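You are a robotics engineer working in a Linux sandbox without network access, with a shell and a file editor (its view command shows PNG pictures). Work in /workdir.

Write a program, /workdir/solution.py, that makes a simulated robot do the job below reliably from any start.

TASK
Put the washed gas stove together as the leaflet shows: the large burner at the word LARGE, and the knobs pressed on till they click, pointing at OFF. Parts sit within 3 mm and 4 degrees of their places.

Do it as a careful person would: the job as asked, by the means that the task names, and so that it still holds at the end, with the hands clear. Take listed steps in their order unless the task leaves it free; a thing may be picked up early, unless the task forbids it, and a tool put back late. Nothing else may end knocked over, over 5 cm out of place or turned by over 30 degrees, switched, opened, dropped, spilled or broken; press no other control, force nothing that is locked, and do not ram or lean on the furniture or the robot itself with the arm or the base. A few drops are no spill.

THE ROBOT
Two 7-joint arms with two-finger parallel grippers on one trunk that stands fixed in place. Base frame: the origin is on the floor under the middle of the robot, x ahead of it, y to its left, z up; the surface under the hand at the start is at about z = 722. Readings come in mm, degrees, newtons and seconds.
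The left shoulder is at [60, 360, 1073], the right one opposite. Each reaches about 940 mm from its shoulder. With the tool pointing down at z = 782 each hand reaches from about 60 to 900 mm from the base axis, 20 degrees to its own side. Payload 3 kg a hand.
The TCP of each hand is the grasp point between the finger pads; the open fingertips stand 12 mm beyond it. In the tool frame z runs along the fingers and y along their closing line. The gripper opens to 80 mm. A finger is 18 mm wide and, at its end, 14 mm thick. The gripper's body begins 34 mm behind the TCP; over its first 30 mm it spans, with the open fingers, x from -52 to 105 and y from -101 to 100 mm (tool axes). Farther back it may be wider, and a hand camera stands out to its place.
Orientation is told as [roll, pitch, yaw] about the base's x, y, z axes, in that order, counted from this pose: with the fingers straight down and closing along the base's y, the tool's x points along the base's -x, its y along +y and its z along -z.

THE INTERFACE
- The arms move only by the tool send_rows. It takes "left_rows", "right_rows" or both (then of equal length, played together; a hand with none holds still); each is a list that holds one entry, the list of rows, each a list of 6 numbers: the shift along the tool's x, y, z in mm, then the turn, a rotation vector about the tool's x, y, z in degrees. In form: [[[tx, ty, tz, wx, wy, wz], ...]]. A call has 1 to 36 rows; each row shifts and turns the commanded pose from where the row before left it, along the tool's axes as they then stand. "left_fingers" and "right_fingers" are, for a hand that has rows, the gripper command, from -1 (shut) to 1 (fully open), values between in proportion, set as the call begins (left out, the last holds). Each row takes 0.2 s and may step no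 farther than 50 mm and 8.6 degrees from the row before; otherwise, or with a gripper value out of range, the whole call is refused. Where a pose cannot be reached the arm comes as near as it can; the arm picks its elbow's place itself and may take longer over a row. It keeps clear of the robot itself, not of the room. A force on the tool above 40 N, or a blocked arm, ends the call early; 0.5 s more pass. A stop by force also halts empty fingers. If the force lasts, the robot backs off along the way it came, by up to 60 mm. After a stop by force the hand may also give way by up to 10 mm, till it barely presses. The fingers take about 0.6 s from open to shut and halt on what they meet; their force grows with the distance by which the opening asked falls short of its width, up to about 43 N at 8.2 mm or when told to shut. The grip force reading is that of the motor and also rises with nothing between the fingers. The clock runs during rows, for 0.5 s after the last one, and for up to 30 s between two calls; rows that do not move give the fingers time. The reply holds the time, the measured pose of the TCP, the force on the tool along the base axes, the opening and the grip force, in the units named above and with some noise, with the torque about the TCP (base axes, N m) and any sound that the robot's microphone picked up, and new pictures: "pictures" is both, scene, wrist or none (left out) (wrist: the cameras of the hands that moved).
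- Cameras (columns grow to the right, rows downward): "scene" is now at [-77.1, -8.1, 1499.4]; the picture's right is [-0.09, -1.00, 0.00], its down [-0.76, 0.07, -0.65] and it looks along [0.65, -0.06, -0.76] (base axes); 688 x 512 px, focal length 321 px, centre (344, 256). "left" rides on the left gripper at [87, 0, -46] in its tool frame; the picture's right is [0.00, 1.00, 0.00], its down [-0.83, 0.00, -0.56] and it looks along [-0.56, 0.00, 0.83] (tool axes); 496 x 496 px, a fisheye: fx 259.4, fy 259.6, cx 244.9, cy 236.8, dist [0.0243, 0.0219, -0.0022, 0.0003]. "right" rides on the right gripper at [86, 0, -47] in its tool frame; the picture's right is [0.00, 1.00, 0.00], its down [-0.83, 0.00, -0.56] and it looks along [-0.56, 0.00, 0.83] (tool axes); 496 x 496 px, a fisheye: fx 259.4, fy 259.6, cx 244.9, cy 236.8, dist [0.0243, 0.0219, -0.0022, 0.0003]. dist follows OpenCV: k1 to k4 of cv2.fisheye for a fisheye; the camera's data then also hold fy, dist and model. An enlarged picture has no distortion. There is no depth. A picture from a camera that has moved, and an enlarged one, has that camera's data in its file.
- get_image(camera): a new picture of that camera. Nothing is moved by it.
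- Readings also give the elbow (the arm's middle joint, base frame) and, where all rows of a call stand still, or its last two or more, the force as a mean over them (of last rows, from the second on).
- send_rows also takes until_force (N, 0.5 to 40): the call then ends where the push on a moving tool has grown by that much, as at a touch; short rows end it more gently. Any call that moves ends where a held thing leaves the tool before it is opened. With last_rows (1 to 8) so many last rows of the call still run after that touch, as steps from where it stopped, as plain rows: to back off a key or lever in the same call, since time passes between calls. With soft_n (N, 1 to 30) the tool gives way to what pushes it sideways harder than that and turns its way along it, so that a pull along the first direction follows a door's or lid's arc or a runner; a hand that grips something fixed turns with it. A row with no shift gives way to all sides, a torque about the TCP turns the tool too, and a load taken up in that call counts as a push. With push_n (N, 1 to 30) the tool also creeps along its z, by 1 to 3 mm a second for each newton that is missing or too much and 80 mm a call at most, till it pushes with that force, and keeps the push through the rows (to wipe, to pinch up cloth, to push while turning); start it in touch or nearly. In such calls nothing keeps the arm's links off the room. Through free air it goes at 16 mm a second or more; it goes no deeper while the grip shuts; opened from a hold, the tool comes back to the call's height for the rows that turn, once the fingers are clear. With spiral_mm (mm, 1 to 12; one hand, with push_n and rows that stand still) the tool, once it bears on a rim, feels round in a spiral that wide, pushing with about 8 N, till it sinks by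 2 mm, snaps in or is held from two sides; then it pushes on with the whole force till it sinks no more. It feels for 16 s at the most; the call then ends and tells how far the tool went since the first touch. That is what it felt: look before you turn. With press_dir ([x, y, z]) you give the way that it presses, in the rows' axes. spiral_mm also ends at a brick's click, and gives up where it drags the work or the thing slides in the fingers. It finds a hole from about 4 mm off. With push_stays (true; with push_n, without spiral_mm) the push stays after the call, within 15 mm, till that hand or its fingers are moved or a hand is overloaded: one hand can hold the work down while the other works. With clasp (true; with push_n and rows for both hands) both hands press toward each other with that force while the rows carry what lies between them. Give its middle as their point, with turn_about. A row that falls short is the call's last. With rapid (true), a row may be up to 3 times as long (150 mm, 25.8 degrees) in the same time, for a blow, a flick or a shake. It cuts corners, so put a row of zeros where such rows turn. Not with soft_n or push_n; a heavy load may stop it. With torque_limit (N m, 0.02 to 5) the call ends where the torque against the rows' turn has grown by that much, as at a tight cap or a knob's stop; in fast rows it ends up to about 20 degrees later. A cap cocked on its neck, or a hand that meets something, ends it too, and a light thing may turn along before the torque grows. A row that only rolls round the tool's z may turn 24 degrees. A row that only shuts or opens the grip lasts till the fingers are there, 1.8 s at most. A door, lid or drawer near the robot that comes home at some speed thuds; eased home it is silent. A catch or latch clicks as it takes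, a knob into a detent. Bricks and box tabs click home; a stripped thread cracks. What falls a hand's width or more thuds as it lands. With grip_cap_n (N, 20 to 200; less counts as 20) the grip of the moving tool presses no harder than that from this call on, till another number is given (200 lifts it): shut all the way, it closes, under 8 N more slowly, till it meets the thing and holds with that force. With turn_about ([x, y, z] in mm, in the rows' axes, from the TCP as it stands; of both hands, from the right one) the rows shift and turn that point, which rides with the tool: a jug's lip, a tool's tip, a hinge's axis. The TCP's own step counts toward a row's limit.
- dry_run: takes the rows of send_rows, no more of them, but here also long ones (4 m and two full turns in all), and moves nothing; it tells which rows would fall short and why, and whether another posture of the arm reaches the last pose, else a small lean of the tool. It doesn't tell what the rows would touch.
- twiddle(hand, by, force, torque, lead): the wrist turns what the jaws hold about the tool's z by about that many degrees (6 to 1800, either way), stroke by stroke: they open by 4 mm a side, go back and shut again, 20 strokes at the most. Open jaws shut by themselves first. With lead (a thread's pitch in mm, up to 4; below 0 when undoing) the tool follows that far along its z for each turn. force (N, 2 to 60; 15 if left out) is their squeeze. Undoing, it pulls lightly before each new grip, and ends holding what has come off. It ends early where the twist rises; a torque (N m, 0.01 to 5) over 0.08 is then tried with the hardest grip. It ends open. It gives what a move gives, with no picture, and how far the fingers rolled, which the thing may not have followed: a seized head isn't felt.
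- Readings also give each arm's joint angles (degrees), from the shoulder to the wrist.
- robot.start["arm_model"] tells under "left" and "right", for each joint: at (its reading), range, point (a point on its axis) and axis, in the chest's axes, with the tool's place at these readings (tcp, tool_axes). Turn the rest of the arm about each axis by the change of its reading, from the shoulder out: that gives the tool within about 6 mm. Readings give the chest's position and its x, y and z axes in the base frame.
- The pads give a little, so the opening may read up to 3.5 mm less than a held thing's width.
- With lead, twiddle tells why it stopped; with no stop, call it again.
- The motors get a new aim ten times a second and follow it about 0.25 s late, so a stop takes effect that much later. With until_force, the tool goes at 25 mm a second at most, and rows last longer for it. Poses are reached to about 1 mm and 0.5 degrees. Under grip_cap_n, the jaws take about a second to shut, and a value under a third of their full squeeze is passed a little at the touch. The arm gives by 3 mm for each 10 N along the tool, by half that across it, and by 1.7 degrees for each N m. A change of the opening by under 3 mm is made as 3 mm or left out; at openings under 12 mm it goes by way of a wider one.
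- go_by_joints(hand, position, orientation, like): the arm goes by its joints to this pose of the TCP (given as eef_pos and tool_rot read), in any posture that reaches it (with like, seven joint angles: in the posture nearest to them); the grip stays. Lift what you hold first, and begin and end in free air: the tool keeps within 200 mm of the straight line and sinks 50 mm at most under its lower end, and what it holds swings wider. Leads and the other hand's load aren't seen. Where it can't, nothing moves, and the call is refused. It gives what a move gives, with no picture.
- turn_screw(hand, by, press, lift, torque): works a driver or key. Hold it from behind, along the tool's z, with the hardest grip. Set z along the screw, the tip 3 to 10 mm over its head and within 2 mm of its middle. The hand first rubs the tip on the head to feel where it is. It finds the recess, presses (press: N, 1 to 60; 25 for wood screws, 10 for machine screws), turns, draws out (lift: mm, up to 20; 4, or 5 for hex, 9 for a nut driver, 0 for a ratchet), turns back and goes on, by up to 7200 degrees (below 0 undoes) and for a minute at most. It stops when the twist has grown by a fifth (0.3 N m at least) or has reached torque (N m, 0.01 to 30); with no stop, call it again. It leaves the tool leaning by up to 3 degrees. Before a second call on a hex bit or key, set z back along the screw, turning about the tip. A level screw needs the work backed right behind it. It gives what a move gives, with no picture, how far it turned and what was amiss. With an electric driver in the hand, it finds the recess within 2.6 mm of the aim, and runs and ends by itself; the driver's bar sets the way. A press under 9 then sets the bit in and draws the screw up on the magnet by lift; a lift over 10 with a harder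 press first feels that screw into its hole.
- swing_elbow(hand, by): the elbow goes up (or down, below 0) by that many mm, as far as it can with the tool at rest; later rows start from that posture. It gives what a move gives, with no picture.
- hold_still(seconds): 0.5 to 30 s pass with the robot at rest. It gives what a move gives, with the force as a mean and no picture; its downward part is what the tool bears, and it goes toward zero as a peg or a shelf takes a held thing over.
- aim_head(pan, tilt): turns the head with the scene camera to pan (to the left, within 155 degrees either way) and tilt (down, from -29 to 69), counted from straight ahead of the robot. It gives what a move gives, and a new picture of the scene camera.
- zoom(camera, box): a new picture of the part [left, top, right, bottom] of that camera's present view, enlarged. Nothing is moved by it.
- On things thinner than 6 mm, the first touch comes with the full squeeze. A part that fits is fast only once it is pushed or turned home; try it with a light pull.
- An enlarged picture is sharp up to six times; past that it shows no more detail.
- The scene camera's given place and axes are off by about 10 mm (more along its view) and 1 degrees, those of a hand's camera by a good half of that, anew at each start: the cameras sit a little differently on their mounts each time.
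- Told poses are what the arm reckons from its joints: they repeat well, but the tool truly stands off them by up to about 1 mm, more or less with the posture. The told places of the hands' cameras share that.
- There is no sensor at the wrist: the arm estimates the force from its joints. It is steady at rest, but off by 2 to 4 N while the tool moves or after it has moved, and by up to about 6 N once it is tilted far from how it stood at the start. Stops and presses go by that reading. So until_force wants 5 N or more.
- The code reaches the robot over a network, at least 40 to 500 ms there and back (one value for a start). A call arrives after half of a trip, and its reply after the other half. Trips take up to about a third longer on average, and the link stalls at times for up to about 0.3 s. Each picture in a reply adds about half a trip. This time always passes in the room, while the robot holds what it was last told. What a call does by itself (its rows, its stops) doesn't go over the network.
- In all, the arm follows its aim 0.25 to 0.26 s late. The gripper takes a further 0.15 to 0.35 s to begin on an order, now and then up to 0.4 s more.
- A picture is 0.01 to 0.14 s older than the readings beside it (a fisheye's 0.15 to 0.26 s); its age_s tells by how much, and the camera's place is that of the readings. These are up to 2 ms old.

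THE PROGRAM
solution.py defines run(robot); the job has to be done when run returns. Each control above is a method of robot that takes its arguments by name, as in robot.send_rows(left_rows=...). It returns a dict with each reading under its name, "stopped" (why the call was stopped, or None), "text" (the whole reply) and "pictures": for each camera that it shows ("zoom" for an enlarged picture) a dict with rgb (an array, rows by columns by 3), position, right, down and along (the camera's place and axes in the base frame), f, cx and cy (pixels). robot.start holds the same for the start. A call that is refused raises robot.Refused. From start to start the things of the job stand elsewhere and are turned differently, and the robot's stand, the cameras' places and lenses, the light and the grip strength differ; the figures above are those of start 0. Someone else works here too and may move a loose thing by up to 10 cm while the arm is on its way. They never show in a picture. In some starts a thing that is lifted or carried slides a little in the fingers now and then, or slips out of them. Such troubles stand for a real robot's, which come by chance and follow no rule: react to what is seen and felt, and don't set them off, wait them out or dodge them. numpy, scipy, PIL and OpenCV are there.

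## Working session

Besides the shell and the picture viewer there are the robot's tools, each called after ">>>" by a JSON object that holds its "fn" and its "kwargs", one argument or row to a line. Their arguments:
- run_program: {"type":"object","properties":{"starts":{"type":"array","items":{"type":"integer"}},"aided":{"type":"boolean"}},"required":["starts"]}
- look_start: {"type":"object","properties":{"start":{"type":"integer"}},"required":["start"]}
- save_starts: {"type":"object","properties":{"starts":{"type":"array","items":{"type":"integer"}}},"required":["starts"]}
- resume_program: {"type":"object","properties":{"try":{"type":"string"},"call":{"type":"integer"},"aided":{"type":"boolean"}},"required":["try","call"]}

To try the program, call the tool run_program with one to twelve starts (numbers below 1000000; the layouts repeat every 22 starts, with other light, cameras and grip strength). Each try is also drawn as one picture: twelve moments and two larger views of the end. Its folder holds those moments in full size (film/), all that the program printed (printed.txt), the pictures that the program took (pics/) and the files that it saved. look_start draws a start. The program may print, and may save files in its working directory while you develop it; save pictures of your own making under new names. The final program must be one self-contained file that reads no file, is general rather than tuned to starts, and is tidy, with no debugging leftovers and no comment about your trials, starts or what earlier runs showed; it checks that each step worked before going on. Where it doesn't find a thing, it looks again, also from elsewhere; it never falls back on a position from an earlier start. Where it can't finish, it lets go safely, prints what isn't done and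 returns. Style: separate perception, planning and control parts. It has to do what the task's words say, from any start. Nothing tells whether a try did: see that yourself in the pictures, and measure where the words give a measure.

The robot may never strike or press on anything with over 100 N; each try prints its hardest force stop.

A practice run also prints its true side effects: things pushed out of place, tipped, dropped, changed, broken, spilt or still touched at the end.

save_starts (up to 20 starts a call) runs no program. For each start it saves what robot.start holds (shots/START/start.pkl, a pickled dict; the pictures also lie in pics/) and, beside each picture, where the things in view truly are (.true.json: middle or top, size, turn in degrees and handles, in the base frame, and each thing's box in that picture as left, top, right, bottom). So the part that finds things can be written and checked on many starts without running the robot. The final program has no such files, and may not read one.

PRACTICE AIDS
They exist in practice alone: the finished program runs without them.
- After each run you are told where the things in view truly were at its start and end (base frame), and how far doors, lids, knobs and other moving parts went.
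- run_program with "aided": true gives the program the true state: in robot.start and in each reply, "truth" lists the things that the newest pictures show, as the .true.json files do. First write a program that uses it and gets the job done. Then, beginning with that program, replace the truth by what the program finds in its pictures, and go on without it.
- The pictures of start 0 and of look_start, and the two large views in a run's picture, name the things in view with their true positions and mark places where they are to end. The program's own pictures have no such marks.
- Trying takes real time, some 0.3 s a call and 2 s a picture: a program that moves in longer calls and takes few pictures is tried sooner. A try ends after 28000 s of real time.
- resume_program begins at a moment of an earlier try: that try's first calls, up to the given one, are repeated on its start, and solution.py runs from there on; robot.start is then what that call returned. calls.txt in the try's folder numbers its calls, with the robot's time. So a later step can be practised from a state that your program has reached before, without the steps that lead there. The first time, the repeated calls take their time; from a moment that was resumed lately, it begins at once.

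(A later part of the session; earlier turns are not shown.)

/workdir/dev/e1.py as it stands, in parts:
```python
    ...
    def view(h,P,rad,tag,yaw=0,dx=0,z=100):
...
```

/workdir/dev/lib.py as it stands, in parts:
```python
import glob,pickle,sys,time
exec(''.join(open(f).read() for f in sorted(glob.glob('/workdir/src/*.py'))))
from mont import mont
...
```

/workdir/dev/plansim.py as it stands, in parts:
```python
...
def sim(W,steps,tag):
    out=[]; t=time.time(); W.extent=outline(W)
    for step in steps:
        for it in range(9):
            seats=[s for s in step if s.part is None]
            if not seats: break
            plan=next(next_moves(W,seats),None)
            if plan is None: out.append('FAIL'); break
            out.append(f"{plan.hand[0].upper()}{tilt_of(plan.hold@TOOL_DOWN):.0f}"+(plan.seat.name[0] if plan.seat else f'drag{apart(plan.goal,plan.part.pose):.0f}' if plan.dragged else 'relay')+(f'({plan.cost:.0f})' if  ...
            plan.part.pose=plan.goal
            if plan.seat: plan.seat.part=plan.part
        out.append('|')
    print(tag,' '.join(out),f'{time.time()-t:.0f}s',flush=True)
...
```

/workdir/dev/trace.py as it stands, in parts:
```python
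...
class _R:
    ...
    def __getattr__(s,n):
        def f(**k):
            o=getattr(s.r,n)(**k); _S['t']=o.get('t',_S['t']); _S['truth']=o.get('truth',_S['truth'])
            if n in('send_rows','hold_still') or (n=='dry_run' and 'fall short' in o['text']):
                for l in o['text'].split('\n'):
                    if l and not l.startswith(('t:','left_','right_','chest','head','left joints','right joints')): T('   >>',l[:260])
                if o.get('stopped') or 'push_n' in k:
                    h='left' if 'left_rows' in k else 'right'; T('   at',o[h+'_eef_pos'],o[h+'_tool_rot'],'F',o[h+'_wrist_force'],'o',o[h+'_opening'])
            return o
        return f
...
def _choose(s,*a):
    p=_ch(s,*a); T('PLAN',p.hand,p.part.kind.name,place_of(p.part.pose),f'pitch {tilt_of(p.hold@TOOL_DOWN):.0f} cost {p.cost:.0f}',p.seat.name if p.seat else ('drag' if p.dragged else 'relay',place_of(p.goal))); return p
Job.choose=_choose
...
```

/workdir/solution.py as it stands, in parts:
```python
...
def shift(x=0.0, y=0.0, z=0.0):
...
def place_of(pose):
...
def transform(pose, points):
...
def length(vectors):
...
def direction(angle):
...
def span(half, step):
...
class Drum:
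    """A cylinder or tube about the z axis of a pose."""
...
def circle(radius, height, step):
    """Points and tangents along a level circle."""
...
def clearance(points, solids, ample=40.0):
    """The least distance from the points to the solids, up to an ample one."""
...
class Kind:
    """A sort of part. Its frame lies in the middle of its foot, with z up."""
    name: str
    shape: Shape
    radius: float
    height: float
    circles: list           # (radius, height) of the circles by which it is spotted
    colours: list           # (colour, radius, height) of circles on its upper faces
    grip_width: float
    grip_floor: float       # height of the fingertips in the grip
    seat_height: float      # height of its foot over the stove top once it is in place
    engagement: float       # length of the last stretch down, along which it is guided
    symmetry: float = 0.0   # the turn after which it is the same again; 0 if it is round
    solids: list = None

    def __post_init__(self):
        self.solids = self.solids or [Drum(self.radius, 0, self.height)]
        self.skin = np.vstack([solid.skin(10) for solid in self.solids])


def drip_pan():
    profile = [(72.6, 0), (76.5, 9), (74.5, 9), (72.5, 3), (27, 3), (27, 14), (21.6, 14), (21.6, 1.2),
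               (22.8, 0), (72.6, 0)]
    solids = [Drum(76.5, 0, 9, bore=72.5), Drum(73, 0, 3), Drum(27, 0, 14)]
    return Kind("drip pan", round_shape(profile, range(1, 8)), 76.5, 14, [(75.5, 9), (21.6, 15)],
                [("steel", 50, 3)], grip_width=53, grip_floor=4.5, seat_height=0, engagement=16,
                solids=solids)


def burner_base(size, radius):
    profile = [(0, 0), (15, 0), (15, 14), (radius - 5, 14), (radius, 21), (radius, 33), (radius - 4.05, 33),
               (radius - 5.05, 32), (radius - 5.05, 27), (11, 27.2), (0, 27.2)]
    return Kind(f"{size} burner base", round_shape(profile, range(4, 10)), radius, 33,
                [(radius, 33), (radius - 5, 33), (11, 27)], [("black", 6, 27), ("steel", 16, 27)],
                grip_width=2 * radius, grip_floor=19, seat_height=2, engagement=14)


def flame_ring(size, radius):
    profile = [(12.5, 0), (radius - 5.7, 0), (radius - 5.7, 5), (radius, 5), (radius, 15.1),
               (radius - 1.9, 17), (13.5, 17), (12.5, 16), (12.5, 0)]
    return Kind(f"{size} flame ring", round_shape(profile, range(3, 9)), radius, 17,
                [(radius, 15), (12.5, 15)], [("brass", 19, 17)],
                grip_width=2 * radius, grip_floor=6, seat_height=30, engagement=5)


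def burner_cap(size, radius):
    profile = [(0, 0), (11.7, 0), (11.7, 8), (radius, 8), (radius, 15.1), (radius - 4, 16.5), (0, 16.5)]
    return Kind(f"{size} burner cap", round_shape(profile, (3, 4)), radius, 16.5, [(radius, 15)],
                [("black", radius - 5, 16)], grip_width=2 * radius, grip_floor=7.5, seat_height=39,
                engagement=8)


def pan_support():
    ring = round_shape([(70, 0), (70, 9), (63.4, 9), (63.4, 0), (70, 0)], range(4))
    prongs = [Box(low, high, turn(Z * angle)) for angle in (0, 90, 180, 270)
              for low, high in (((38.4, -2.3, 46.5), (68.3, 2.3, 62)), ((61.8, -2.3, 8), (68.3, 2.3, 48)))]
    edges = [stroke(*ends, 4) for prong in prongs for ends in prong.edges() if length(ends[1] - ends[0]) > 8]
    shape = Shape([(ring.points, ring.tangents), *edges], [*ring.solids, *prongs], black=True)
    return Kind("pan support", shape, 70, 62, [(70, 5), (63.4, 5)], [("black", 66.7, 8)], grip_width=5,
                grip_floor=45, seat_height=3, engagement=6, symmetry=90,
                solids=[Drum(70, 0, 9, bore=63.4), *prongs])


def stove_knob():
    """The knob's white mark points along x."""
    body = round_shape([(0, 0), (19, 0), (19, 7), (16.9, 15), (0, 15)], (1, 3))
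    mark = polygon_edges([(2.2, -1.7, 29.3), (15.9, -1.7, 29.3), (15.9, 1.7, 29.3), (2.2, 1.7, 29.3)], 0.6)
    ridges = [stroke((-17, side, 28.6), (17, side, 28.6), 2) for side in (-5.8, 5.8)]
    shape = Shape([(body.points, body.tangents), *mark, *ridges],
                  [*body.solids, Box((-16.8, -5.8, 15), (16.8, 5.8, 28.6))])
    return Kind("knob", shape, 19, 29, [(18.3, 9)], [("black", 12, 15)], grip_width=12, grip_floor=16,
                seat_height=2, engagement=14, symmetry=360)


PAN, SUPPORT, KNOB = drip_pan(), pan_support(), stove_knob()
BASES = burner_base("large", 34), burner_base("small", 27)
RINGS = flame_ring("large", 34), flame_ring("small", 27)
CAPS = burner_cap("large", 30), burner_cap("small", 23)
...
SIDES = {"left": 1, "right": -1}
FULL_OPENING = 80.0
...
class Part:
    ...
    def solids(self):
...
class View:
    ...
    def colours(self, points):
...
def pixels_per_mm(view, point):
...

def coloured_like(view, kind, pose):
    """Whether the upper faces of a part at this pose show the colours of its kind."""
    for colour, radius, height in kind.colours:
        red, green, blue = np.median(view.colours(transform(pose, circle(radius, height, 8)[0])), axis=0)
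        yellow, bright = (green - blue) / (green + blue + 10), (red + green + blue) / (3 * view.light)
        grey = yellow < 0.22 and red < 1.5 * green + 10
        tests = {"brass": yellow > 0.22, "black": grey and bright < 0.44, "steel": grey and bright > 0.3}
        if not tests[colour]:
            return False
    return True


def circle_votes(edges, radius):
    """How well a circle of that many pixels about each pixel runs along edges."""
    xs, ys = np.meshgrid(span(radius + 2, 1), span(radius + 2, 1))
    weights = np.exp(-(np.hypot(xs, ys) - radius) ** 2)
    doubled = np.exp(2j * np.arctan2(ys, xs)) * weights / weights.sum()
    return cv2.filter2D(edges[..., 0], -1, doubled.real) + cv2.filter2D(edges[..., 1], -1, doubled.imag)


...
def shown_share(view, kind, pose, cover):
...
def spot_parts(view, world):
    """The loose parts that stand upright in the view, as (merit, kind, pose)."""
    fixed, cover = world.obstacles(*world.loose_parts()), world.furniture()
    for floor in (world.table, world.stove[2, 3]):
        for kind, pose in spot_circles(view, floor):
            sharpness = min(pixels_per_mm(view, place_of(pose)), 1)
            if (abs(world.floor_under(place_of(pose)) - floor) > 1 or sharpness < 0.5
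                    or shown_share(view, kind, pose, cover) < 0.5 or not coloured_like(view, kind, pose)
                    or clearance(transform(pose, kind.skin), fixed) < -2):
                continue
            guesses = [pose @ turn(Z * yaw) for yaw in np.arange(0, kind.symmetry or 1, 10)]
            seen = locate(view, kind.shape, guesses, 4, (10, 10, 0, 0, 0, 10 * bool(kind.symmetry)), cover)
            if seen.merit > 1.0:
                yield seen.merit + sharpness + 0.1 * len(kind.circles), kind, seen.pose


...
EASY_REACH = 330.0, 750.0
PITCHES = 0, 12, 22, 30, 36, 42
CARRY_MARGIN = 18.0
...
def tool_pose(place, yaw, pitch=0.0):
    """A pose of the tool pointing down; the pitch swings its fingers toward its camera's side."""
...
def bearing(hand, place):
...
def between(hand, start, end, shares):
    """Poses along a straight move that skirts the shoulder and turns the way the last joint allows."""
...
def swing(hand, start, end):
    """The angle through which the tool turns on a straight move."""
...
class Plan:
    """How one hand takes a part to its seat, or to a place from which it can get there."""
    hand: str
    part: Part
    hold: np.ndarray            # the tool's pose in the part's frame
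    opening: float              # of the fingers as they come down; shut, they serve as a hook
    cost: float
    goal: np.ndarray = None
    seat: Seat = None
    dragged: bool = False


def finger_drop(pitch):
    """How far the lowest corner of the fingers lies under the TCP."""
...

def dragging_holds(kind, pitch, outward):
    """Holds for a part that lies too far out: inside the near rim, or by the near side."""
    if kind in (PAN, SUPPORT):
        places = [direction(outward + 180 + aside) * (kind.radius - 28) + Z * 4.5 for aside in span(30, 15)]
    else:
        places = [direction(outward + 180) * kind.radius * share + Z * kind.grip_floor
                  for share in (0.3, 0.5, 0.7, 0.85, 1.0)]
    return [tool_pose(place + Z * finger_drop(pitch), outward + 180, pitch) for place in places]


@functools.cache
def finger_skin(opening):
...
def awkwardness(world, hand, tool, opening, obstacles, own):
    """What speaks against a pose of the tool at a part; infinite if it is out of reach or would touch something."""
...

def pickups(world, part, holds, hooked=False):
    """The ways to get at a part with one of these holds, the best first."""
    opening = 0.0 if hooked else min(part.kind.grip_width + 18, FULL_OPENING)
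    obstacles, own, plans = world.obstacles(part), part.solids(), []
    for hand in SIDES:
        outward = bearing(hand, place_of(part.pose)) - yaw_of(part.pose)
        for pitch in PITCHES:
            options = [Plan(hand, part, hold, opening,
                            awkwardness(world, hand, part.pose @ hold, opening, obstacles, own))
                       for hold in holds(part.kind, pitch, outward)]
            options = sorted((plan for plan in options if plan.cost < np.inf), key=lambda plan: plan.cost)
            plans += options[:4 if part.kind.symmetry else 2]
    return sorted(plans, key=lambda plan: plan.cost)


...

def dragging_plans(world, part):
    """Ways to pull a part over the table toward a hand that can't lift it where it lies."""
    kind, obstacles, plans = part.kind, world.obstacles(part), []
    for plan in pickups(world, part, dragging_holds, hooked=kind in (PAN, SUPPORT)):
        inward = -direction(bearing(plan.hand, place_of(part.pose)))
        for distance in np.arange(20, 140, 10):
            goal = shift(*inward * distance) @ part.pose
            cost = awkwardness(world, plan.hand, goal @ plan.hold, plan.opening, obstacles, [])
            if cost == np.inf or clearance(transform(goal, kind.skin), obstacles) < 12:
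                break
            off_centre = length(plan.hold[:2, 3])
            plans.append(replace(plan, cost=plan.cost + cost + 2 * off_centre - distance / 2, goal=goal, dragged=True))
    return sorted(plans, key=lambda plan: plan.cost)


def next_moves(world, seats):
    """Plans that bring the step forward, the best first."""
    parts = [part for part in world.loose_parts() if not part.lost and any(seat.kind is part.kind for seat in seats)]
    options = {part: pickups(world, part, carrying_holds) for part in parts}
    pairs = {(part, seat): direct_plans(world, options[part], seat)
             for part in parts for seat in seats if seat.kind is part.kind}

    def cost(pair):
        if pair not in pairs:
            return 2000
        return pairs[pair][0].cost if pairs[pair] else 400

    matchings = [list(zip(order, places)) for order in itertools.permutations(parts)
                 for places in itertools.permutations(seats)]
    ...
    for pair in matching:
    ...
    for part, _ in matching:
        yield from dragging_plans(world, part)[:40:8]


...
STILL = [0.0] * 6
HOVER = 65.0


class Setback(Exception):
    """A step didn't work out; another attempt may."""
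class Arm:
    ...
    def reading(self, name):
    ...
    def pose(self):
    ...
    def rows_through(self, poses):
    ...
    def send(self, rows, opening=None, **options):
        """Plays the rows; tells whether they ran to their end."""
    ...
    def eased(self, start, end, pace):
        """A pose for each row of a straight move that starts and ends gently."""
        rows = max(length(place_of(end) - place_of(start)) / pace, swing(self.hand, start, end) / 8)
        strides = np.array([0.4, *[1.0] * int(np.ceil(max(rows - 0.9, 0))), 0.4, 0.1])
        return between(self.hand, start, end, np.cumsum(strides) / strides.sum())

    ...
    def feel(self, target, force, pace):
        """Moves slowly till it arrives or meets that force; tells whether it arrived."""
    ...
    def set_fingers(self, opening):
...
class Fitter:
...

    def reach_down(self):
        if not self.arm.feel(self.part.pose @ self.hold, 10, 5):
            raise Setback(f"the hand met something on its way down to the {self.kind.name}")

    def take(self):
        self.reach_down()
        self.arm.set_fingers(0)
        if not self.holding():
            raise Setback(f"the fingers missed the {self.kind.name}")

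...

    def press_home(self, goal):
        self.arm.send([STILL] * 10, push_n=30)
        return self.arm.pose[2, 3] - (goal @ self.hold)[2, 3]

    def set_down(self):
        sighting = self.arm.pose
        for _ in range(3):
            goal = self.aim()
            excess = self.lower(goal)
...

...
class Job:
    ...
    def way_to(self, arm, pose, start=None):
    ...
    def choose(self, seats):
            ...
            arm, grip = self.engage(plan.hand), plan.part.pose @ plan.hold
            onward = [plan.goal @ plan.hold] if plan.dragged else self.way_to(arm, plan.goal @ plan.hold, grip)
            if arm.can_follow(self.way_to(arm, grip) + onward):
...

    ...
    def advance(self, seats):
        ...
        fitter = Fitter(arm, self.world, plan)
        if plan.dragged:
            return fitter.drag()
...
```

```bash
cd /workdir && cat > dev/ed.py <<'EOF'
import glob
def sub(old,new,count=1):
    hits=[f for f in sorted(glob.glob('/workdir/src/*.py')) if old in open(f).read()]
    assert len(hits)==1,(hits,old[:70]); s=open(hits[0]).read(); assert s.count(old)==count,(s.count(old),old[:70])
    open(hits[0],'w').write(s.replace(old,new))
def block(start,end,new):
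    hits=[f for f in sorted(glob.glob('/workdir/src/*.py')) if start in open(f).read()]
    assert len(hits)==1,(hits,start); s=open(hits[0]).read(); assert s.count(start)==1,start
    a=s.index(start); b=s.index(end,a+1) if end else len(s)
    open(hits[0],'w').write(s[:a]+new+s[b:])
EOF
cd dev && python - <<'EOF'
from ed import *
block('def coloured_like','def circle_votes','''def colour_doubt(view, kind, pose):
    """How much the colours of its upper faces speak against a part at this pose; glare may brighten black."""
    red, green, blue = np.median(view.colours(transform(pose, circle(*kind.face, 8)[0])), axis=0)
    yellow, bright = (green - blue) / (green + blue + 10), (red + green + blue) / (3 * view.light)
    if (yellow > 0.22) != (kind.colour == "brass") or red > 1.7 * green + 10:
        return np.inf
    return 0.35 * {"brass": False, "black": bright > 0.44, "steel": bright < 0.3}[kind.colour]


''')
sub('''            sharpness = min(pixels_per_mm(view, place_of(pose)), 1)
''','''            sharpness, doubt = min(pixels_per_mm(view, place_of(pose)), 1), colour_doubt(view, kind, pose)
''')
sub('''sharpness < 0.5
                    or shown_share(view, kind, pose, cover) < 0.5 or not coloured_like(view, kind, pose)''','''sharpness < 0.5 or doubt > 1
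                    or shown_share(view, kind, pose, cover) < 0.5''')
sub("if seen.merit > 1.0:","if seen.merit - doubt > 1.0:")
sub("yield seen.merit + sharpness","yield seen.merit - doubt + sharpness")
sub('''    colours: list           # (colour, radius, height) of circles on its upper faces
''','''    colour: str
    face: tuple             # (radius, height) of a circle that shows the colour
''')
sub('[("steel", 50, 3)]','"steel", (50, 3)'); sub('[("black", 6, 27), ("steel", 16, 27)]','"steel", (16, 27)'); sub('[("brass", 19, 17)]','"brass", (19, 17)')
sub('[("black", radius - 5, 16)]','"black", (radius - 5, 16)'); sub('[("black", 66.7, 8)]','"black", (66.7, 8)'); sub('[("black", 12, 15)], grip_width=12, grip_floor=16','"black", (12, 15), grip_width=12, grip_floor=17')
sub("seat_height=30, engagement=5)","seat_height=30, engagement=5,\n                solids=[Drum(radius, 0, 17, bore=12.5)])")
block('def dragging_holds','@functools.cache','''def pinching_holds(kind, pitch, outward):
    """Holds on the near side of a small round part that lies too far out."""
    if kind not in (*BASES, *RINGS, *CAPS):
        return []
    height = Z * (kind.height - 14 + finger_drop(pitch))
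    return [tool_pose(height - direction(yaw) * (11 + kind.radius / 4), yaw + 180, pitch)
            for yaw in outward + span(30, 7.5)]


def hooking_holds(kind, pitch, outward):
    """Holds with one finger of the open hand inside the near rim of a part that lies too far out."""
    if kind not in (PAN, SUPPORT, *RINGS):
        return []
    radius, height = (2, 10) if kind in RINGS else (kind.radius - 17, 4.5)
    return [tool_pose(Z * (height + finger_drop(pitch)) - direction(outward + aside) * radius, outward + 180, pitch)
            @ shift(y=side * (FULL_OPENING / 2 + 7)) for aside in span(15, 15) for side in (-1, 1)]


''')
block('def pickups','    for hand in SIDES','''def pickups(world, part, holds):
    """The ways to get at a part with one of these holds, the best first."""
    opening = min(part.kind.grip_width + 18, FULL_OPENING)
    obstacles, own, plans = world.obstacles(part), part.solids(), []
    if holds is hooking_holds:
        opening, obstacles, own = FULL_OPENING, obstacles + own, []
''')
block('def dragging_plans','def next_moves','''def dragging_plans(world, part):
    """Ways to pull a part over the table toward a hand that can't lift it where it lies."""
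    obstacles, plans = world.obstacles(part), []
    for manner, holds in (("hook", hooking_holds), ("pinch", pinching_holds)):
        for plan in pickups(world, part, holds):
            inward = bearing(plan.hand, place_of(part.pose)) + 180
            for aside in span(30, 30) if manner == "pinch" else (0,):
                goals = [shift(*direction(inward + aside) * distance) @ part.pose for distance in range(10, 140, 10)]
                goals = list(itertools.takewhile(
                    lambda goal: clearance(transform(goal, part.kind.skin), obstacles) > 12
                    and awkwardness(world, plan.hand, goal @ plan.hold, plan.opening, obstacles, []) < np.inf, goals))
                if goals:
                    cost = plan.cost + abs(aside) - 8 * len(goals)
                    plans.append(replace(plan, cost=cost, goal=goals[-1], manner=manner))
    return sorted(plans, key=lambda plan: plan.cost)


''')
sub("dragging_plans(world, part)[:40:8]","dragging_plans(world, part)[:6]")
sub("    dragged: bool = False\n",'    manner: str = "carry"       # or "hook" or "pinch", by which the part is dragged\n')
sub("# of the fingers as they come down; shut, they serve as a hook","# of the fingers as they come down")
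sub("PITCHES = 0, 12, 22, 30, 36, 42","PITCHES = 0, 10, 18, 24, 29, 33, 37, 42")
sub('''        self.reach_down()
        self.arm.set_fingers(0)
        if not self.arm.feel(self.plan.goal''','''        self.reach_down()
        if self.plan.manner == "pinch":
            self.arm.set_fingers(0)
        if not self.arm.feel(self.plan.goal''')
sub("[plan.goal @ plan.hold] if plan.dragged else self.way_to(arm, plan.goal @ plan.hold, grip)",'self.way_to(arm, plan.goal @ plan.hold, grip) if plan.manner == "carry" else [plan.goal @ plan.hold]')
sub("if plan.dragged:",'if plan.manner != "carry":')
block('    def reach_down','    def take(','''    def reach_down(self):
        tool = self.part.pose @ self.hold
        if not self.arm.feel(tool, 10, 5) and self.arm.pose[2, 3] > tool[2, 3] + 2:
            raise Setback(f"the hand met something on its way down to the {self.kind.name}")

''')
block('    def press_home','    def set_down','''    def press_home(self, goal):
        """Presses the knob on and eases off; gives how far above its place it ends."""
        arm = self.arm
        arm.send([STILL] * 10, push_n=30)
        arm.send([[0, 0, -ARM_GIVE * arm.reading("wrist_force")[2] / 2, 0, 0, 0]] * 2 + [STILL])
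        return arm.pose[2, 3] - (goal @ self.hold)[2, 3]

''')
sub("HOVER = 65.0\n","HOVER = 65.0\nARM_GIVE = 0.3      # mm for each newton along the tool\n")
sub('''        rows = max(length(place_of(end) - place_of(start)) / pace, swing(self.hand, start, end) / 8)
''','''        steps = np.array(self.rows_through(between(self.hand, start, end, np.linspace(0, 1, 25))))[1:]
        rows = len(steps) * max(length(steps[:, :3]).max() / pace, length(steps[:, 3:]).max() / 8)
''')
EOF
sed -i "s/'drag' if p.dragged else 'relay'/p.manner/; s/if o.get('stopped') or 'push_n' in k:/if o.get('stopped') or 'push_n' in k or _S.get('push'):/; s/^            return o$/                _S['push']='push_n' in k\n            return o/" trace.py
sed -i "s/f'drag{apart(plan.goal,plan.part.pose):.0f}' if plan.dragged else 'relay'/f'{plan.manner}{apart(plan.goal,plan.part.pose):.0f}'/" plansim.py; python plansim.py; cd ..; cat src/*.py dev/trace.py > solution.py; python -c "import solution"
```

```text
start0/s L0r L0l L0m | L0l L0r L10m | R0r R0l R37m(127) | L0r L0m L0l | R0r R0m R0l | R0m R0l R0r | 9s
start1/s L0l R0r L10m | L0l L10m R10r | R10r R24l R29m(98) | L0l L10m L0carry481 R0r | R0m R0l R29r(99) | R0m R0r R0l | 11s
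start13/ L0m L0l L10r | L0l L0m L0r | L0m L0l L24r | L0r L0m L0l | L0m R0r L0l | L0l R0r R0m | 12s
start14/ L0l L0r L33hook60 L24m | L29l L37pinch70 L18m FAIL | R0m R0r R10l | L0m L0l L10r | R0r R0m R0l | R0l R0r R0m | 8s
start15/ L0l L0m L33hook130 L10r | L10l L29pinch20 L29r FAIL | R0m R10r R18l | L0l L0m L10r | R0r R0m R0l | R0l R0m R0r | 9s
start2/s L0r L0m L0l | L0l L0m L0r | L0l L0m L42r(139) | L0r L0l L0m | R0m L0l R0r | R0m R0r R0l | 9s
start8/s L0r L0m R0l | L0r L0l R0m | R0r R0m R0l | L0r L0m L24l | R0r R0m R0l | R0r R0m R0l | 12s
```

>>> {"fn": "run_program", "kwargs": {
  "starts": [8,10,11,13,18,20],
  "aided": true
}}

```text
start 8: the program ran to its end; ended at 712 s after 326 calls; force stops 1, the hardest at 46 N; side effects: none; picture: runs/016_start8/film.png
truly, at the start (base frame, mm): drip pan middle [333.0, 297.0, 735.0], turned -90.0 degrees; large burner base middle [716.0, 189.0, 745.0], turned -90.0 degrees; large flame ring middle [711.0, -173.0, 737.0], turned -67.0 degrees; large burner cap middle [275.0, 452.0, 737.0], turned -39.0 degrees; pan support middle [370.0, -453.0, 759.0], turned -89.0 degrees; drip pan middle [518.0, 306.0, 735.0], turned -86.0 degrees; small burner base middle [715.0, 53.0, 745.0], turned -63.0 degrees; small flame ring middle [717.0, -269.0, 737.0], turned 166.0 degrees; small burner cap middle [460.0, 449.0, 737.0], turned -121.0 degrees; pan support middle [577.0, -466.0, 759.0], turned -85.0 degrees; drip pan middle [826.0, 336.0, 735.0], turned 16.0 degrees; small burner base middle [718.0, -69.0, 745.0], turned 22.0 degrees; small flame ring middle [725.0, -382.0, 737.0], turned 86.0 degrees; small burner cap middle [644.0, 357.0, 737.0], turned -159.0 degrees; pan support middle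 [803.0, -544.0, 759.0], turned 40.0 degrees; stove knob middle [375.0, -656.0, 743.0], turned 54.0 degrees
truly, at the end (base frame, mm): drip pan middle [441.0, 118.0, 807.0], turned -127.0 degrees; large burner base middle [442.0, 118.0, 819.0], turned -48.0 degrees; large flame ring middle [441.0, 119.0, 839.0], turned -85.0 degrees; large burner cap middle [441.0, 119.0, 848.0], turned -97.0 degrees; pan support middle [370.0, -453.0, 759.0], turned -89.0 degrees; drip pan middle [534.0, -69.0, 807.0], turned -124.0 degrees; small burner base middle [455.0, -262.0, 819.0], turned -20.0 degrees; small flame ring middle [456.0, -262.0, 839.0], turned 168.0 degrees; small burner cap middle [533.0, -68.0, 848.0], turned -178.0 degrees; pan support middle [577.0, -466.0, 759.0], turned -85.0 degrees; drip pan middle [455.0, -261.0, 807.0], turned -42.0 degrees; small burner base middle [534.0, -68.0, 819.0], turned -56.0 degrees; small flame ring middle [533.0, -68.0, 839.0], turned 48.0 degrees; small burner cap middle [456.0, -262.0, 848.0], turned 143.0 degrees; pan support middle [803.0, -544.0, 759.0], turned 40.0 degrees; stove knob middle [354.0, -10.0, 817.0], turned -88.0 degrees
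Setback: the fingers missed the knob.

start 10: the program crashed; ended at 429 s after 209 calls; force stops 0; side effects: none; picture: runs/016_start10/film.png
truly, at the start (base frame, mm): drip pan middle [401.0, 516.0, 727.0], turned -96.0 degrees; large burner base middle [600.0, 444.0, 737.0], turned 94.0 degrees; large flame ring middle [717.0, 50.0, 729.0], turned -108.0 degrees; large burner cap middle [391.0, 720.0, 729.0], turned 179.0 degrees; pan support middle [368.0, -276.0, 751.0], turned 173.0 degrees; drip pan middle [649.0, 696.0, 727.0], turned -9.0 degrees; small burner base middle [758.0, 282.0, 737.0], turned 81.0 degrees; small flame ring middle [705.0, -120.0, 729.0], turned 21.0 degrees; small burner cap middle [568.0, 547.0, 729.0], turned -85.0 degrees; pan support middle [545.0, -289.0, 751.0], turned -76.0 degrees; drip pan middle [814.0, 479.0, 727.0], turned -63.0 degrees; small burner base middle [742.0, 137.0, 737.0], turned -96.0 degrees; small flame ring middle [824.0, -199.0, 729.0], turned 87.0 degrees; small burner cap middle [478.0, 643.0, 729.0], turned -1.0 degrees; pan support middle [785.0, -350.0, 751.0], turned -63.0 degrees; stove knob middle [335.0, -386.0, 735.0], turned 95.0 degrees
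truly, at the end (base frame, mm): drip pan middle [461.0, -77.0, 799.0], turned -159.0 degrees; large burner base middle [475.0, 303.0, 811.0], turned 132.0 degrees; large flame ring middle [475.0, 303.0, 831.0], turned 29.0 degrees; large burner cap middle [475.0, 303.0, 840.0], turned 136.0 degrees; pan support middle [368.0, -276.0, 751.0], turned 173.0 degrees; drip pan middle [554.0, 110.0, 799.0], turned -81.0 degrees; small burner base middle [553.0, 110.0, 811.0], turned 59.0 degrees; small flame ring middle [553.0, 110.0, 831.0], turned -61.0 degrees; small burner cap middle [555.0, 538.0, 729.0], turned -47.0 degrees; pan support middle [545.0, -289.0, 751.0], turned -76.0 degrees; drip pan middle [477.0, 302.0, 799.0], turned -86.0 degrees; small burner base middle [460.0, -77.0, 811.0], turned -40.0 degrees; small flame ring middle [460.0, -77.0, 831.0], turned 104.0 degrees; small burner cap middle [478.0, 643.0, 729.0], turned -1.0 degrees; pan support middle [785.0, -350.0, 751.0], turned -63.0 degrees; stove knob middle [335.0, -386.0, 735.0], turned 95.0 degrees
Setback: the fingers missed the drip pan.
Traceback (most recent call last):
  File "solution.py", line 1628, in run
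    try: _run(_R(robot))
         ~~~~^^^^^^^^^^^
  File "solution.py", line 1571, in run
    Job(robot).run()
    ~~~~~~~~~~~~~~^^
  File "solution.py", line 1565, in run
    self.do_step(step)
    ~~~~~~~~~~~~^^^^^^
  File "solution.py", line 1558, in do_step
    self.advance(seats)
    ~~~~~~~~~~~~^^^^^^^
  File "solution.py", line 1549, in advance
    raise RuntimeError("not seated")
RuntimeError: not seated

start 11: the program crashed; ended at 852 s after 340 calls; force stops 0; side effects: st knob2 is still touched; picture: runs/016_start11/film.png
truly, at the start (base frame, mm): drip pan middle [462.0, 437.0, 718.0], turned 0.0 degrees; large burner base middle [883.0, 313.0, 727.0], turned 119.0 degrees; large flame ring middle [783.0, -40.0, 719.0], turned -166.0 degrees; large burner cap middle [521.0, 657.0, 719.0], turned -87.0 degrees; pan support middle [378.0, -345.0, 742.0], turned -81.0 degrees; drip pan middle [649.0, 393.0, 718.0], turned -96.0 degrees; small burner base middle [797.0, 204.0, 727.0], turned 139.0 degrees; small flame ring middle [794.0, -131.0, 719.0], turned -87.0 degrees; small burner cap middle [694.0, 531.0, 719.0], turned -47.0 degrees; pan support middle [575.0, -362.0, 742.0], turned -87.0 degrees; drip pan middle [850.0, 497.0, 718.0], turned -105.0 degrees; small burner base middle [820.0, 72.0, 727.0], turned -74.0 degrees; small flame ring middle [723.0, -242.0, 719.0], turned -12.0 degrees; small burner cap middle [766.0, 355.0, 719.0], turned -11.0 degrees; pan support middle [841.0, -414.0, 742.0], turned -51.0 degrees; stove knob middle [303.0, -600.0, 725.0], turned -92.0 degrees
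truly, at the end (base frame, mm): drip pan middle [597.0, 22.0, 790.0], turned -48.0 degrees; large burner base middle [533.0, 220.0, 801.0], turned 112.0 degrees; large flame ring middle [533.0, 220.0, 821.0], turned -133.0 degrees; large burner cap middle [533.0, 221.0, 830.0], turned -114.0 degrees; pan support middle [492.0, -157.0, 817.0], turned -96.0 degrees; drip pan middle [491.0, -158.0, 790.0], turned -124.0 degrees; small burner base middle [597.0, 21.0, 801.0], turned -149.0 degrees; small flame ring middle [491.0, -158.0, 821.0], turned -74.0 degrees; small burner cap middle [597.0, 20.0, 830.0], turned -94.0 degrees; pan support middle [575.0, -362.0, 742.0], turned -87.0 degrees; drip pan middle [533.0, 219.0, 790.0], turned -132.0 degrees; small burner base middle [491.0, -158.0, 801.0], turned -101.0 degrees; small flame ring middle [597.0, 21.0, 821.0], turned -99.0 degrees; small burner cap middle [491.0, -158.0, 830.0], turned -57.0 degrees; pan support middle [598.0, 23.0, 817.0], turned -7.0 degrees; stove knob middle [413.0, -23.0, 799.0], turned -97.0 degrees
Traceback (most recent call last):
  File "solution.py", line 1539, in advance
    fitter.set_down()
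    ~~~~~~~~~~~~~~~^^
  File "solution.py", line 1374, in set_down
    raise Setback(f"the {self.kind.name} wouldn't go into its place")
<run_path>.Setback: the knob wouldn't go into its place

During handling of the above exception, another exception occurred:

Traceback (most recent call last):
  File "solution.py", line 1628, in run
    try: _run(_R(robot))
         ~~~~^^^^^^^^^^^
  File "solution.py", line 1571, in run
    Job(robot).run()
    ~~~~~~~~~~~~~~^^
  File "solution.py", line 1565, in run
    self.do_step(step)
    ~~~~~~~~~~~~^^^^^^
  File "solution.py", line 1558, in do_step
    self.advance(seats)
    ~~~~~~~~~~~~^^^^^^^
  File "solution.py", line 1542, in advance
    raise RuntimeError("still holding")
RuntimeError: still holding

start 13: the program ran to its end; ended at 921 s after 494 calls; force stops 0; side effects: none; picture: runs/016_start13/film.png
truly, at the start (base frame, mm): drip pan middle [333.0, 744.0, 720.0], turned 26.0 degrees; large burner base middle [722.0, 585.0, 729.0], turned -92.0 degrees; large flame ring middle [743.0, 296.0, 721.0], turned -90.0 degrees; large burner cap middle [556.0, 964.0, 721.0], turned -152.0 degrees; pan support middle [333.0, -44.0, 744.0], turned 107.0 degrees; drip pan middle [551.0, 756.0, 720.0], turned -85.0 degrees; small burner base middle [712.0, 476.0, 729.0], turned 179.0 degrees; small flame ring middle [704.0, 127.0, 721.0], turned 159.0 degrees; small burner cap middle [316.0, 928.0, 721.0], turned 148.0 degrees; pan support middle [571.0, -54.0, 744.0], turned 49.0 degrees; drip pan middle [745.0, 792.0, 720.0], turned 176.0 degrees; small burner base middle [730.0, 387.0, 729.0], turned 79.0 degrees; small flame ring middle [841.0, 64.0, 721.0], turned -12.0 degrees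; small burner cap middle [430.0, 905.0, 721.0], turned -81.0 degrees; pan support middle [789.0, -116.0, 744.0], turned 27.0 degrees; stove knob middle [430.0, -179.0, 727.0], turned 4.0 degrees
truly, at the end (base frame, mm): drip pan middle [459.0, 542.0, 792.0], turned 46.0 degrees; large burner base middle [458.0, 541.0, 803.0], turned 27.0 degrees; large flame ring middle [458.0, 541.0, 823.0], turned -130.0 degrees; large burner cap middle [458.0, 541.0, 832.0], turned -173.0 degrees; pan support middle [459.0, 541.0, 819.0], turned -180.0 degrees; drip pan middle [544.0, 351.0, 792.0], turned -125.0 degrees; small burner base middle [459.0, 160.0, 803.0], turned -81.0 degrees; small flame ring middle [459.0, 160.0, 823.0], turned 159.0 degrees; small burner cap middle [543.0, 352.0, 832.0], turned 87.0 degrees; pan support middle [543.0, 351.0, 819.0], turned 90.0 degrees; drip pan middle [458.0, 160.0, 792.0], turned 116.0 degrees; small burner base middle [543.0, 351.0, 803.0], turned 78.0 degrees; small flame ring middle [543.0, 352.0, 823.0], turned 148.0 degrees; small burner cap middle [460.0, 160.0, 832.0], turned -161.0 degrees; pan support middle [457.0, 160.0, 819.0], turned 90.0 degrees; stove knob middle [366.0, 286.0, 801.0], turned -90.0 degrees
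Setback: the hand met something on its way down to the drip pan.
Setback: the right arm fell short of its aim.
Setback: the right arm fell short of its aim.
Setback: no part of this step is within reach.
Setback: the left arm can't reach a place to look from.
Setback: the left arm can't reach a place to look from.
Setback: the left arm can't reach a place to look from.
Setback: the left arm can't reach a place to look from.
Setback: the left arm can't reach a place to look from.
Setback: the left arm can't reach a place to look from.
Setback: the left arm can't reach a place to look from.
Setback: the left arm can't reach a place to look from.
Setback: the left arm can't reach a place to look from.
Setback: the left arm can't reach a place to look from.

start 18: the program ran to its end; ended at 828 s after 394 calls; force stops 0; side effects: none; picture: runs/016_start18/film.png
truly, at the start (base frame, mm): drip pan middle [351.0, 407.0, 728.0], turned -97.0 degrees; large burner base middle [744.0, 245.0, 737.0], turned -91.0 degrees; large flame ring middle [730.0, -84.0, 729.0], turned -97.0 degrees; large burner cap middle [321.0, 550.0, 729.0], turned 115.0 degrees; pan support middle [366.0, -446.0, 752.0], turned 173.0 degrees; drip pan middle [588.0, 374.0, 728.0], turned -98.0 degrees; small burner base middle [697.0, 109.0, 737.0], turned -154.0 degrees; small flame ring middle [733.0, -178.0, 729.0], turned -87.0 degrees; small burner cap middle [419.0, 547.0, 729.0], turned -159.0 degrees; pan support middle [575.0, -414.0, 752.0], turned -91.0 degrees; drip pan middle [801.0, 408.0, 728.0], turned 44.0 degrees; small burner base middle [737.0, 18.0, 737.0], turned -79.0 degrees; small flame ring middle [744.0, -272.0, 729.0], turned -95.0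 degrees; small burner cap middle [473.0, 627.0, 729.0], turned -48.0 degrees; pan support middle [809.0, -485.0, 752.0], turned 152.0 degrees; stove knob middle [318.0, -623.0, 735.0], turned -71.0 degrees
truly, at the end (base frame, mm): drip pan middle [440.0, 172.0, 800.0], turned -135.0 degrees; large burner base middle [440.0, 172.0, 812.0], turned -112.0 degrees; large flame ring middle [441.0, 172.0, 831.0], turned -76.0 degrees; large burner cap middle [440.0, 173.0, 840.0], turned 56.0 degrees; pan support middle [528.0, -16.0, 827.0], turned -179.0 degrees; drip pan middle [527.0, -17.0, 800.0], turned -137.0 degrees; small burner base middle [446.0, -208.0, 812.0], turned -113.0 degrees; small flame ring middle [446.0, -208.0, 831.0], turned -66.0 degrees; small burner cap middle [446.0, -208.0, 840.0], turned 122.0 degrees; pan support middle [575.0, -414.0, 752.0], turned -91.0 degrees; drip pan middle [445.0, -208.0, 800.0], turned -15.0 degrees; small burner base middle [527.0, -17.0, 812.0], turned -137.0 degrees; small flame ring middle [527.0, -17.0, 831.0], turned -59.0 degrees; small burner cap middle [528.0, -17.0, 840.0], turned -126.0 degrees; pan support middle [445.0, -207.0, 827.0], turned -179.0 degrees; stove knob middle [352.0, -84.0, 809.0], turned -89.0 degrees
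Setback: the fingers missed the large burner base.
Setback: the right arm was stopped: stopped in row 6 (right hand): the held thing left the tool; the commanded pose is now the measured one.

start 20: the program ran to its end; ended at 766 s after 373 calls; force stops 0; side effects: none; picture: runs/016_start20/film.png
truly, at the start (base frame, mm): drip pan middle [365.0, 480.0, 723.0], turned -174.0 degrees; large burner base middle [803.0, 388.0, 733.0], turned -56.0 degrees; large flame ring middle [808.0, 45.0, 725.0], turned -60.0 degrees; large burner cap middle [645.0, 710.0, 725.0], turned -71.0 degrees; pan support middle [478.0, -335.0, 747.0], turned -78.0 degrees; drip pan middle [589.0, 528.0, 723.0], turned -69.0 degrees; small burner base middle [783.0, 266.0, 733.0], turned 78.0 degrees; small flame ring middle [876.0, -221.0, 725.0], turned -141.0 degrees; small burner cap middle [284.0, 593.0, 725.0], turned 166.0 degrees; pan support middle [668.0, -371.0, 747.0], turned -3.0 degrees; drip pan middle [814.0, 632.0, 723.0], turned -121.0 degrees; small burner base middle [801.0, 150.0, 733.0], turned -75.0 degrees; small flame ring middle [820.0, -134.0, 725.0], turned -97.0 degrees; small burner cap middle [410.0, 728.0, 725.0], turned 81.0 degrees; pan support middle [905.0, -358.0, 747.0], turned 4.0 degrees; stove knob middle [420.0, -459.0, 731.0], turned -161.0 degrees
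truly, at the end (base frame, mm): drip pan middle [496.0, 283.0, 795.0], turned 152.0 degrees; large burner base middle [496.0, 283.0, 807.0], turned -71.0 degrees; large flame ring middle [496.0, 283.0, 827.0], turned -53.0 degrees; large burner cap middle [496.0, 284.0, 836.0], turned -105.0 degrees; pan support middle [602.0, 103.0, 822.0], turned -84.0 degrees; drip pan middle [601.0, 104.0, 795.0], turned -102.0 degrees; small burner base middle [600.0, 104.0, 807.0], turned 44.0 degrees; small flame ring middle [536.0, -95.0, 827.0], turned -42.0 degrees; small burner cap middle [536.0, -94.0, 836.0], turned 72.0 degrees; pan support middle [631.0, -330.0, 747.0], turned 0.0 degrees; drip pan middle [537.0, -95.0, 795.0], turned -178.0 degrees; small burner base middle [536.0, -94.0, 807.0], turned -148.0 degrees; small flame ring middle [600.0, 104.0, 827.0], turned -150.0 degrees; small burner cap middle [599.0, 104.0, 836.0], turned 7.0 degrees; pan support middle [905.0, -358.0, 747.0], turned 4.0 degrees; stove knob middle [417.0, 149.0, 805.0], turned -84.0 degrees
Setback: the left arm was stopped: stopped in row 5 (left hand): the held thing left the tool; the commanded pose is now the measured one.
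Setback: the right arm was stopped: stopped in row 15 (right hand): the held thing left the tool; the commanded pose is now the measured one.
Setback: the right arm was stopped: stopped in row 10 (right hand): the held thing left the tool; the commanded pose is now the measured one.
```

```bash
cd /workdir; cat > dev/an.py <<'EOF'
import sys,glob,re
for f in sorted(glob.glob(f'/workdir/runs/{sys.argv[1]}*/trace.txt')):
    L=open(f).read().split('\n'); print('==',f.split('/')[3],L[-2][:7]); plan=None; n=0; last=''; lostp='[]'
    for l in L:
        nums=[float(x) for x in re.findall(r'-?\d+\.\d*',l[7:])]; show=False
        if 'PLAN' in l: plan=l; continue
        if 'SETBACK' in l or ('>>' in l and 'snap' not in l and not ('knob' in (plan or '') and 'as much' in l)): show=True
        if 'take_stock' in l:
            lost=re.search(r'lost (\[.*?\])',l)[1]; show=lost!=lostp or 'moved []' not in l; lostp=lost
        if 'fit_' in l and (nums[0]+nums[1]<1.1 or max(map(abs,nums[2:]))>1.8): show=True
        if show and l[7:]!=last and n<int((sys.argv+[40])[2]):
            if plan and plan[0]!='.': print(re.sub(r'\s+',' ',plan)[:110]); plan='.'+plan
            print('  ',re.sub(r'\s+',' ',l).replace('the force on the tool changed by as much as was asked; the commanded pose now lies on the row\'s line, as far along as the tool got','force').replace('; the commanded pose is now the measured one','').replace('burner ','').replace('flame ','')[:190]); n+=1; last=l[7:]
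EOF
python dev/an.py 016 22
```

```text
== 016_start10  429.1 
 107.0 PLAN left drip pan [648.7 693.3 720.1] pitch 0 cost 11 right burner
    119.7 SETBACK the fingers missed the drip pan
    124.8 #2 take_stock 7 seen; lost [] moved [('drip pan', 81), ('large cap', 9), ('small cap', 16)]
 124.8 PLAN left drip pan [812.4 477. 720.1] pitch 0 cost 11 left burner
    153.0 >> stopped in row 5 (left hand): force
 250.3 PLAN left small burner base [758.5 281.4 720.1] pitch 0 cost 1 middle burner
    269.2 #23 fit_guide 0.51+0.56 [-0.2 1.1 -0.1]
 302.5 PLAN left large flame ring [716. 50.1 720.1] pitch 0 cost 16 left burner
    324.1 #31 fit_guide 0.82+0.57 [-2.3 1.3 -0.4]
 335.9 PLAN right small flame ring [ 825.5 -198.7 720.1] pitch 0 cost 17 right burner
    355.7 #35 fit_guide 0.76+0.56 [ 2.5 -0.1 -0.2]
 363.6 PLAN right small flame ring [ 706.3 -118.8 720.1] pitch 0 cost 17 middle burner
    383.7 #39 fit_guide 0.76+0.60 [1. 2.4 0.1]
 398.0 PLAN left large burner cap [401.1 721.7 720.1] pitch 0 cost 12 left burner
    401.2 #41 take_stock 2 seen; lost [] moved [('large cap', 11)]
 401.2 PLAN left large burner cap [390.7 719.7 720.1] pitch 0 cost 12 left burner
    421.1 #44 fit_guide 0.63+0.55 [-2.4 0.6 -0.4]
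    429.1 #45 fit_resting large cap 0.73+0.62 [-0.3 0.1 0. ][ 4.8 -10.9 -0.1]
== 016_start11  851.4 
 395.1 PLAN right large flame ring [783.5 -39.6 710.7] pitch 0 cost 36 left burner
    416.1 #35 fit_guide 0.85+0.71 [-2.1 0.9 -0.1]
 462.7 PLAN left large burner cap [523.2 657. 710.7] pitch 0 cost 12 left burner
    484.8 #43 fit_guide 0.72+0.56 [-2.2 -0.2 -0.2]
 601.3 PLAN right pan support [ 840.5 -414.5 710.7] pitch 0 cost 3 middle burner
    610.6 #58 take_stock 0 seen; lost ['pan support'] moved []
    618.8 #59 take_stock 4 seen; lost [] moved []
 799.3 PLAN right knob [ 583.9 -536.9 710.7] pitch 0 cost 23 left spindle
    825.4 #81 fit_held 0.96+0.79 [ 1.5 0.1 -1.9][-0.3 -1.5 -0. ]
    851.4 SETBACK the knob wouldn't go into its place
== 016_start13  921.3 
    52.1 >> right hand would fall short: row 2, 3 (row 2: the arm would meet the other arm; short by 8.0 mm and 3.0 degrees; no clear posture reaches the last pose from here; it does with the t
 132.6 PLAN left drip pan [334. 743.9 712.6] pitch 0 cost 13 left burner
    145.4 >> stopped in row 13 (left hand): force
    145.4 SETBACK the hand met something on its way down to the drip pan
    149.9 #6 take_stock 4 seen; lost [] moved [('drip pan', 90)]
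 494.6 PLAN right pan support [ 790.4 -116.2 712.6] pitch 0 cost 3 right burner
    500.5 #55 take_stock 0 seen; lost ['pan support'] moved []
    508.2 #56 take_stock 2 seen; lost [] moved []
 508.2 PLAN right pan support [ 788.3 -115.4 712.6] pitch 0 cost 3 right burner
    516.4 #57 take_stock 1 seen; lost ['pan support'] moved []
    523.9 #58 take_stock 2 seen; lost [] moved []
 621.1 PLAN right knob [ 430.6 -178.6 712.6] pitch 0 cost 20 right spindle
    651.1 SETBACK the right arm fell short of its aim
    662.7 #74 take_stock 0 seen; lost ['knob'] moved []
 690.5 PLAN right knob [ 334.1 -206.1 712.6] pitch 0 cost 21 middle spindle
    742.0 SETBACK the right arm fell short of its aim
    753.7 #84 take_stock 0 seen; lost ['knob', 'knob'] moved []
    820.6 SETBACK no part of this step is within reach
    837.0 >> left hand would fall short: row 1 (row 1: joint 1 at its end (1 is at the shoulder); short by 82.0 mm and 0.0 degrees; another posture of the arm reaches the last pose)
    837.0 >> left hand would fall short: row 1 (row 1: joint 1 at its end (1 is at the shoulder); short by 81.0 mm and 2.0 degrees; another posture of the arm reaches the last pose)
    837.0 >> left hand would fall short: row 1, 2 (row 1: joint 1 at its end (1 is at the shoulder); short by 73.0 mm and 3.0 degrees; another posture of the arm reaches the last pose)
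    837.0 SETBACK the left arm can't reach a place to look from
    845.8 >> left hand would fall short: row 1 (row 1: joint 1 at its end (1 is at the shoulder); short by 84.0 mm and 0.0 degrees; another posture of the arm reaches the last pose)
    845.8 >> left hand would fall short: row 1 (row 1: joint 1 at its end (1 is at the shoulder); short by 83.0 mm and 2.0 degrees; another posture of the arm reaches the last pose)
    845.8 >> left hand would fall short: row 1, 2 (row 1: joint 1 at its end (1 is at the shoulder); short by 76.0 mm and 3.0 degrees; another posture of the arm reaches the last pose)
    845.8 SETBACK the left arm can't reach a place to look from
    854.7 >> left hand would fall short: row 1 (row 1: joint 1 at its end (1 is at the shoulder); short by 84.0 mm and 0.0 degrees; another posture of the arm reaches the last pose)
== 016_start18  827.5 
 198.0 PLAN left large burner base [746.7 244.6 720.8] pitch 0 cost 1 left burner
    212.3 SETBACK the fingers missed the large base
    219.4 #14 take_stock 4 seen; lost [] moved [('large base', 77)]
 249.1 PLAN left small burner base [739.1 17.6 720.8] pitch 0 cost 3 middle burner
    268.1 #21 fit_guide 0.46+0.52 [ 0.1 -0.9 -0. ]
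    275.6 #22 fit_held 0.87+0.57 [0.1 0.4 2.5][-0.1 -0.2 -0. ]
    275.6 #23 fit_guide 0.46+0.56 [ 0.2 -0.8 -0.1]
 317.8 PLAN right small flame ring [ 745.8 -271.9 720.8] pitch 0 cost 4 right burner
    334.3 >> heard: thud
    334.3 >> stopped in row 6 (right hand): the held thing left the tool
    334.3 SETBACK the right arm was stopped: stopped in row 6 (right hand): the held thing left the tool
 518.6 PLAN right pan support [ 810.3 -483.3 720.8] pitch 0 cost 1 right burner
    537.7 #57 fit_guide 0.94+0.73 [-2.2 -0. 0. ]
 571.1 PLAN right pan support [ 576.8 -413.5 720.8] pitch 0 cost 9 left burner
    576.0 #63 take_stock 0 seen; lost ['pan support'] moved []
    581.5 #64 take_stock 4 seen; lost [] moved []
 581.5 PLAN right pan support [ 575. -413. 720.8] pitch 0 cost 9 left burner
    587.1 #65 take_stock 0 seen; lost ['pan support'] moved []
    592.6 #66 take_stock 4 seen; lost [] moved []
 592.6 PLAN right pan support [ 575. -413. 720.8] pitch 0 cost 9 left burner
    598.2 #67 take_stock 0 seen; lost ['pan support'] moved []
    603.5 #68 take_stock 4 seen; lost [] moved []
 603.5 PLAN right pan support [ 574.9 -413.2 720.8] pitch 0 cost 9 left burner
    609.4 #69 take_stock 0 seen; lost ['pan support'] moved []
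    614.9 #70 take_stock 4 seen; lost [] moved []
 614.9 PLAN right pan support [ 575.3 -412.9 720.8] pitch 0 cost 9 left burner
    620.7 #71 take_stock 0 seen; lost ['pan support'] moved []
    626.1 #72 take_stock 4 seen; lost [] moved []
 626.1 PLAN right pan support [ 575.1 -412.8 720.8] pitch 0 cost 9 left burner
    632.0 #73 take_stock 0 seen; lost ['pan support'] moved []
    637.7 #74 take_stock 4 seen; lost [] moved []
 637.7 PLAN right pan support [ 575.1 -412.7 720.8] pitch 0 cost 9 left burner
    643.6 #75 take_stock 0 seen; lost ['pan support'] moved []
== 016_start20  765.8 
 126.9 PLAN left drip pan [588.8 527.6 716.3] pitch 0 cost 12 middle burner
    140.8 >> stopped in row 5 (left hand): the held thing left the tool
    140.8 SETBACK the left arm was stopped: stopped in row 5 (left hand): the held thing left the tool
 292.2 PLAN right small flame ring [ 819.4 -134.4 716.3] pitch 0 cost 31 middle burner
    311.1 #28 fit_held 0.95+0.60 [-2.1 0. -0.4][0.1 0. 0. ]
 360.4 PLAN right small flame ring [ 875.5 -221.8 716.3] pitch 18 cost 76 right burner
    381.4 >> heard: thud
    381.4 >> stopped in row 15 (right hand): the held thing left the tool
    381.4 SETBACK the right arm was stopped: stopped in row 15 (right hand): the held thing left the tool
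    390.0 #36 take_stock 3 seen; lost [] moved [('small ring', 162)]
 446.6 PLAN left large burner cap [643.9 710.2 716.3] pitch 0 cost 11 left burner
    470.0 >> stopped in row 6 (left hand): force
 506.0 PLAN right pan support [ 667.8 -370.9 716.3] pitch 0 cost 1 right burner
    520.9 >> heard: thud
    520.9 >> stopped in row 10 (right hand): the held thing left the tool
    520.9 SETBACK the right arm was stopped: stopped in row 10 (right hand): the held thing left the tool
    524.8 #54 take_stock 6 seen; lost [] moved [('pan support', 55)]
 524.8 PLAN right pan support [ 630.5 -330.1 716.3] pitch 0 cost 1 right burner
    531.3 #55 take_stock 1 seen; lost ['pan support'] moved []
    536.6 #56 take_stock 6 seen; lost [] moved []
 596.4 PLAN right pan support [ 630.9 -329.8 716.3] pitch 0 cost 1 right burner
    601.9 #66 take_stock 0 seen; lost ['pan support'] moved []
    607.3 #67 take_stock 5 seen; lost [] moved []
 607.3 PLAN right pan support [ 630.6 -330. 716.3] pitch 0 cost 1 right burner
    613.4 #68 take_stock 0 seen; lost ['pan support'] moved []
    618.5 #69 take_stock 5 seen; lost [] moved []
 618.5 PLAN right pan support [ 630.7 -330.5 716.3] pitch 0 cost 1 right burner
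    624.3 #70 take_stock 0 seen; lost ['pan support'] moved []
    629.6 #71 take_stock 5 seen; lost [] moved []
 629.6 PLAN right pan support [ 630.7 -330.3 716.3] pitch 0 cost 1 right burner
    635.2 #72 take_stock 0 seen; lost ['pan support'] moved []
    640.4 #73 take_stock 5 seen; lost [] moved []
== 016_start8  711.6 
 429.8 PLAN left large burner cap [277.3 452. 729. ] pitch 24 cost 62 left burner
    459.4 #48 fit_resting large cap 0.79+0.75 [-1.5 -1.6 0.6][ 2. -1.5 0. ]
 573.7 PLAN right knob [ 571.7 -709.6 729. ] pitch 0 cost 18 right spindle
    588.6 SETBACK the fingers missed the knob
    593.6 #64 take_stock 6 seen; lost [] moved [('knob', 50)]
 593.6 PLAN right knob [ 617.7 -732.8 729. ] pitch 0 cost 19 right spindle
    627.9 >> stops so far: 1, the hardest at 46 N
    627.9 >> stopped in row 6 (right hand): the force on the tool passed its limit at 46 N (the readings are from after the stop)
    629.1 >> stops so far: 1, the hardest at 46 N
```

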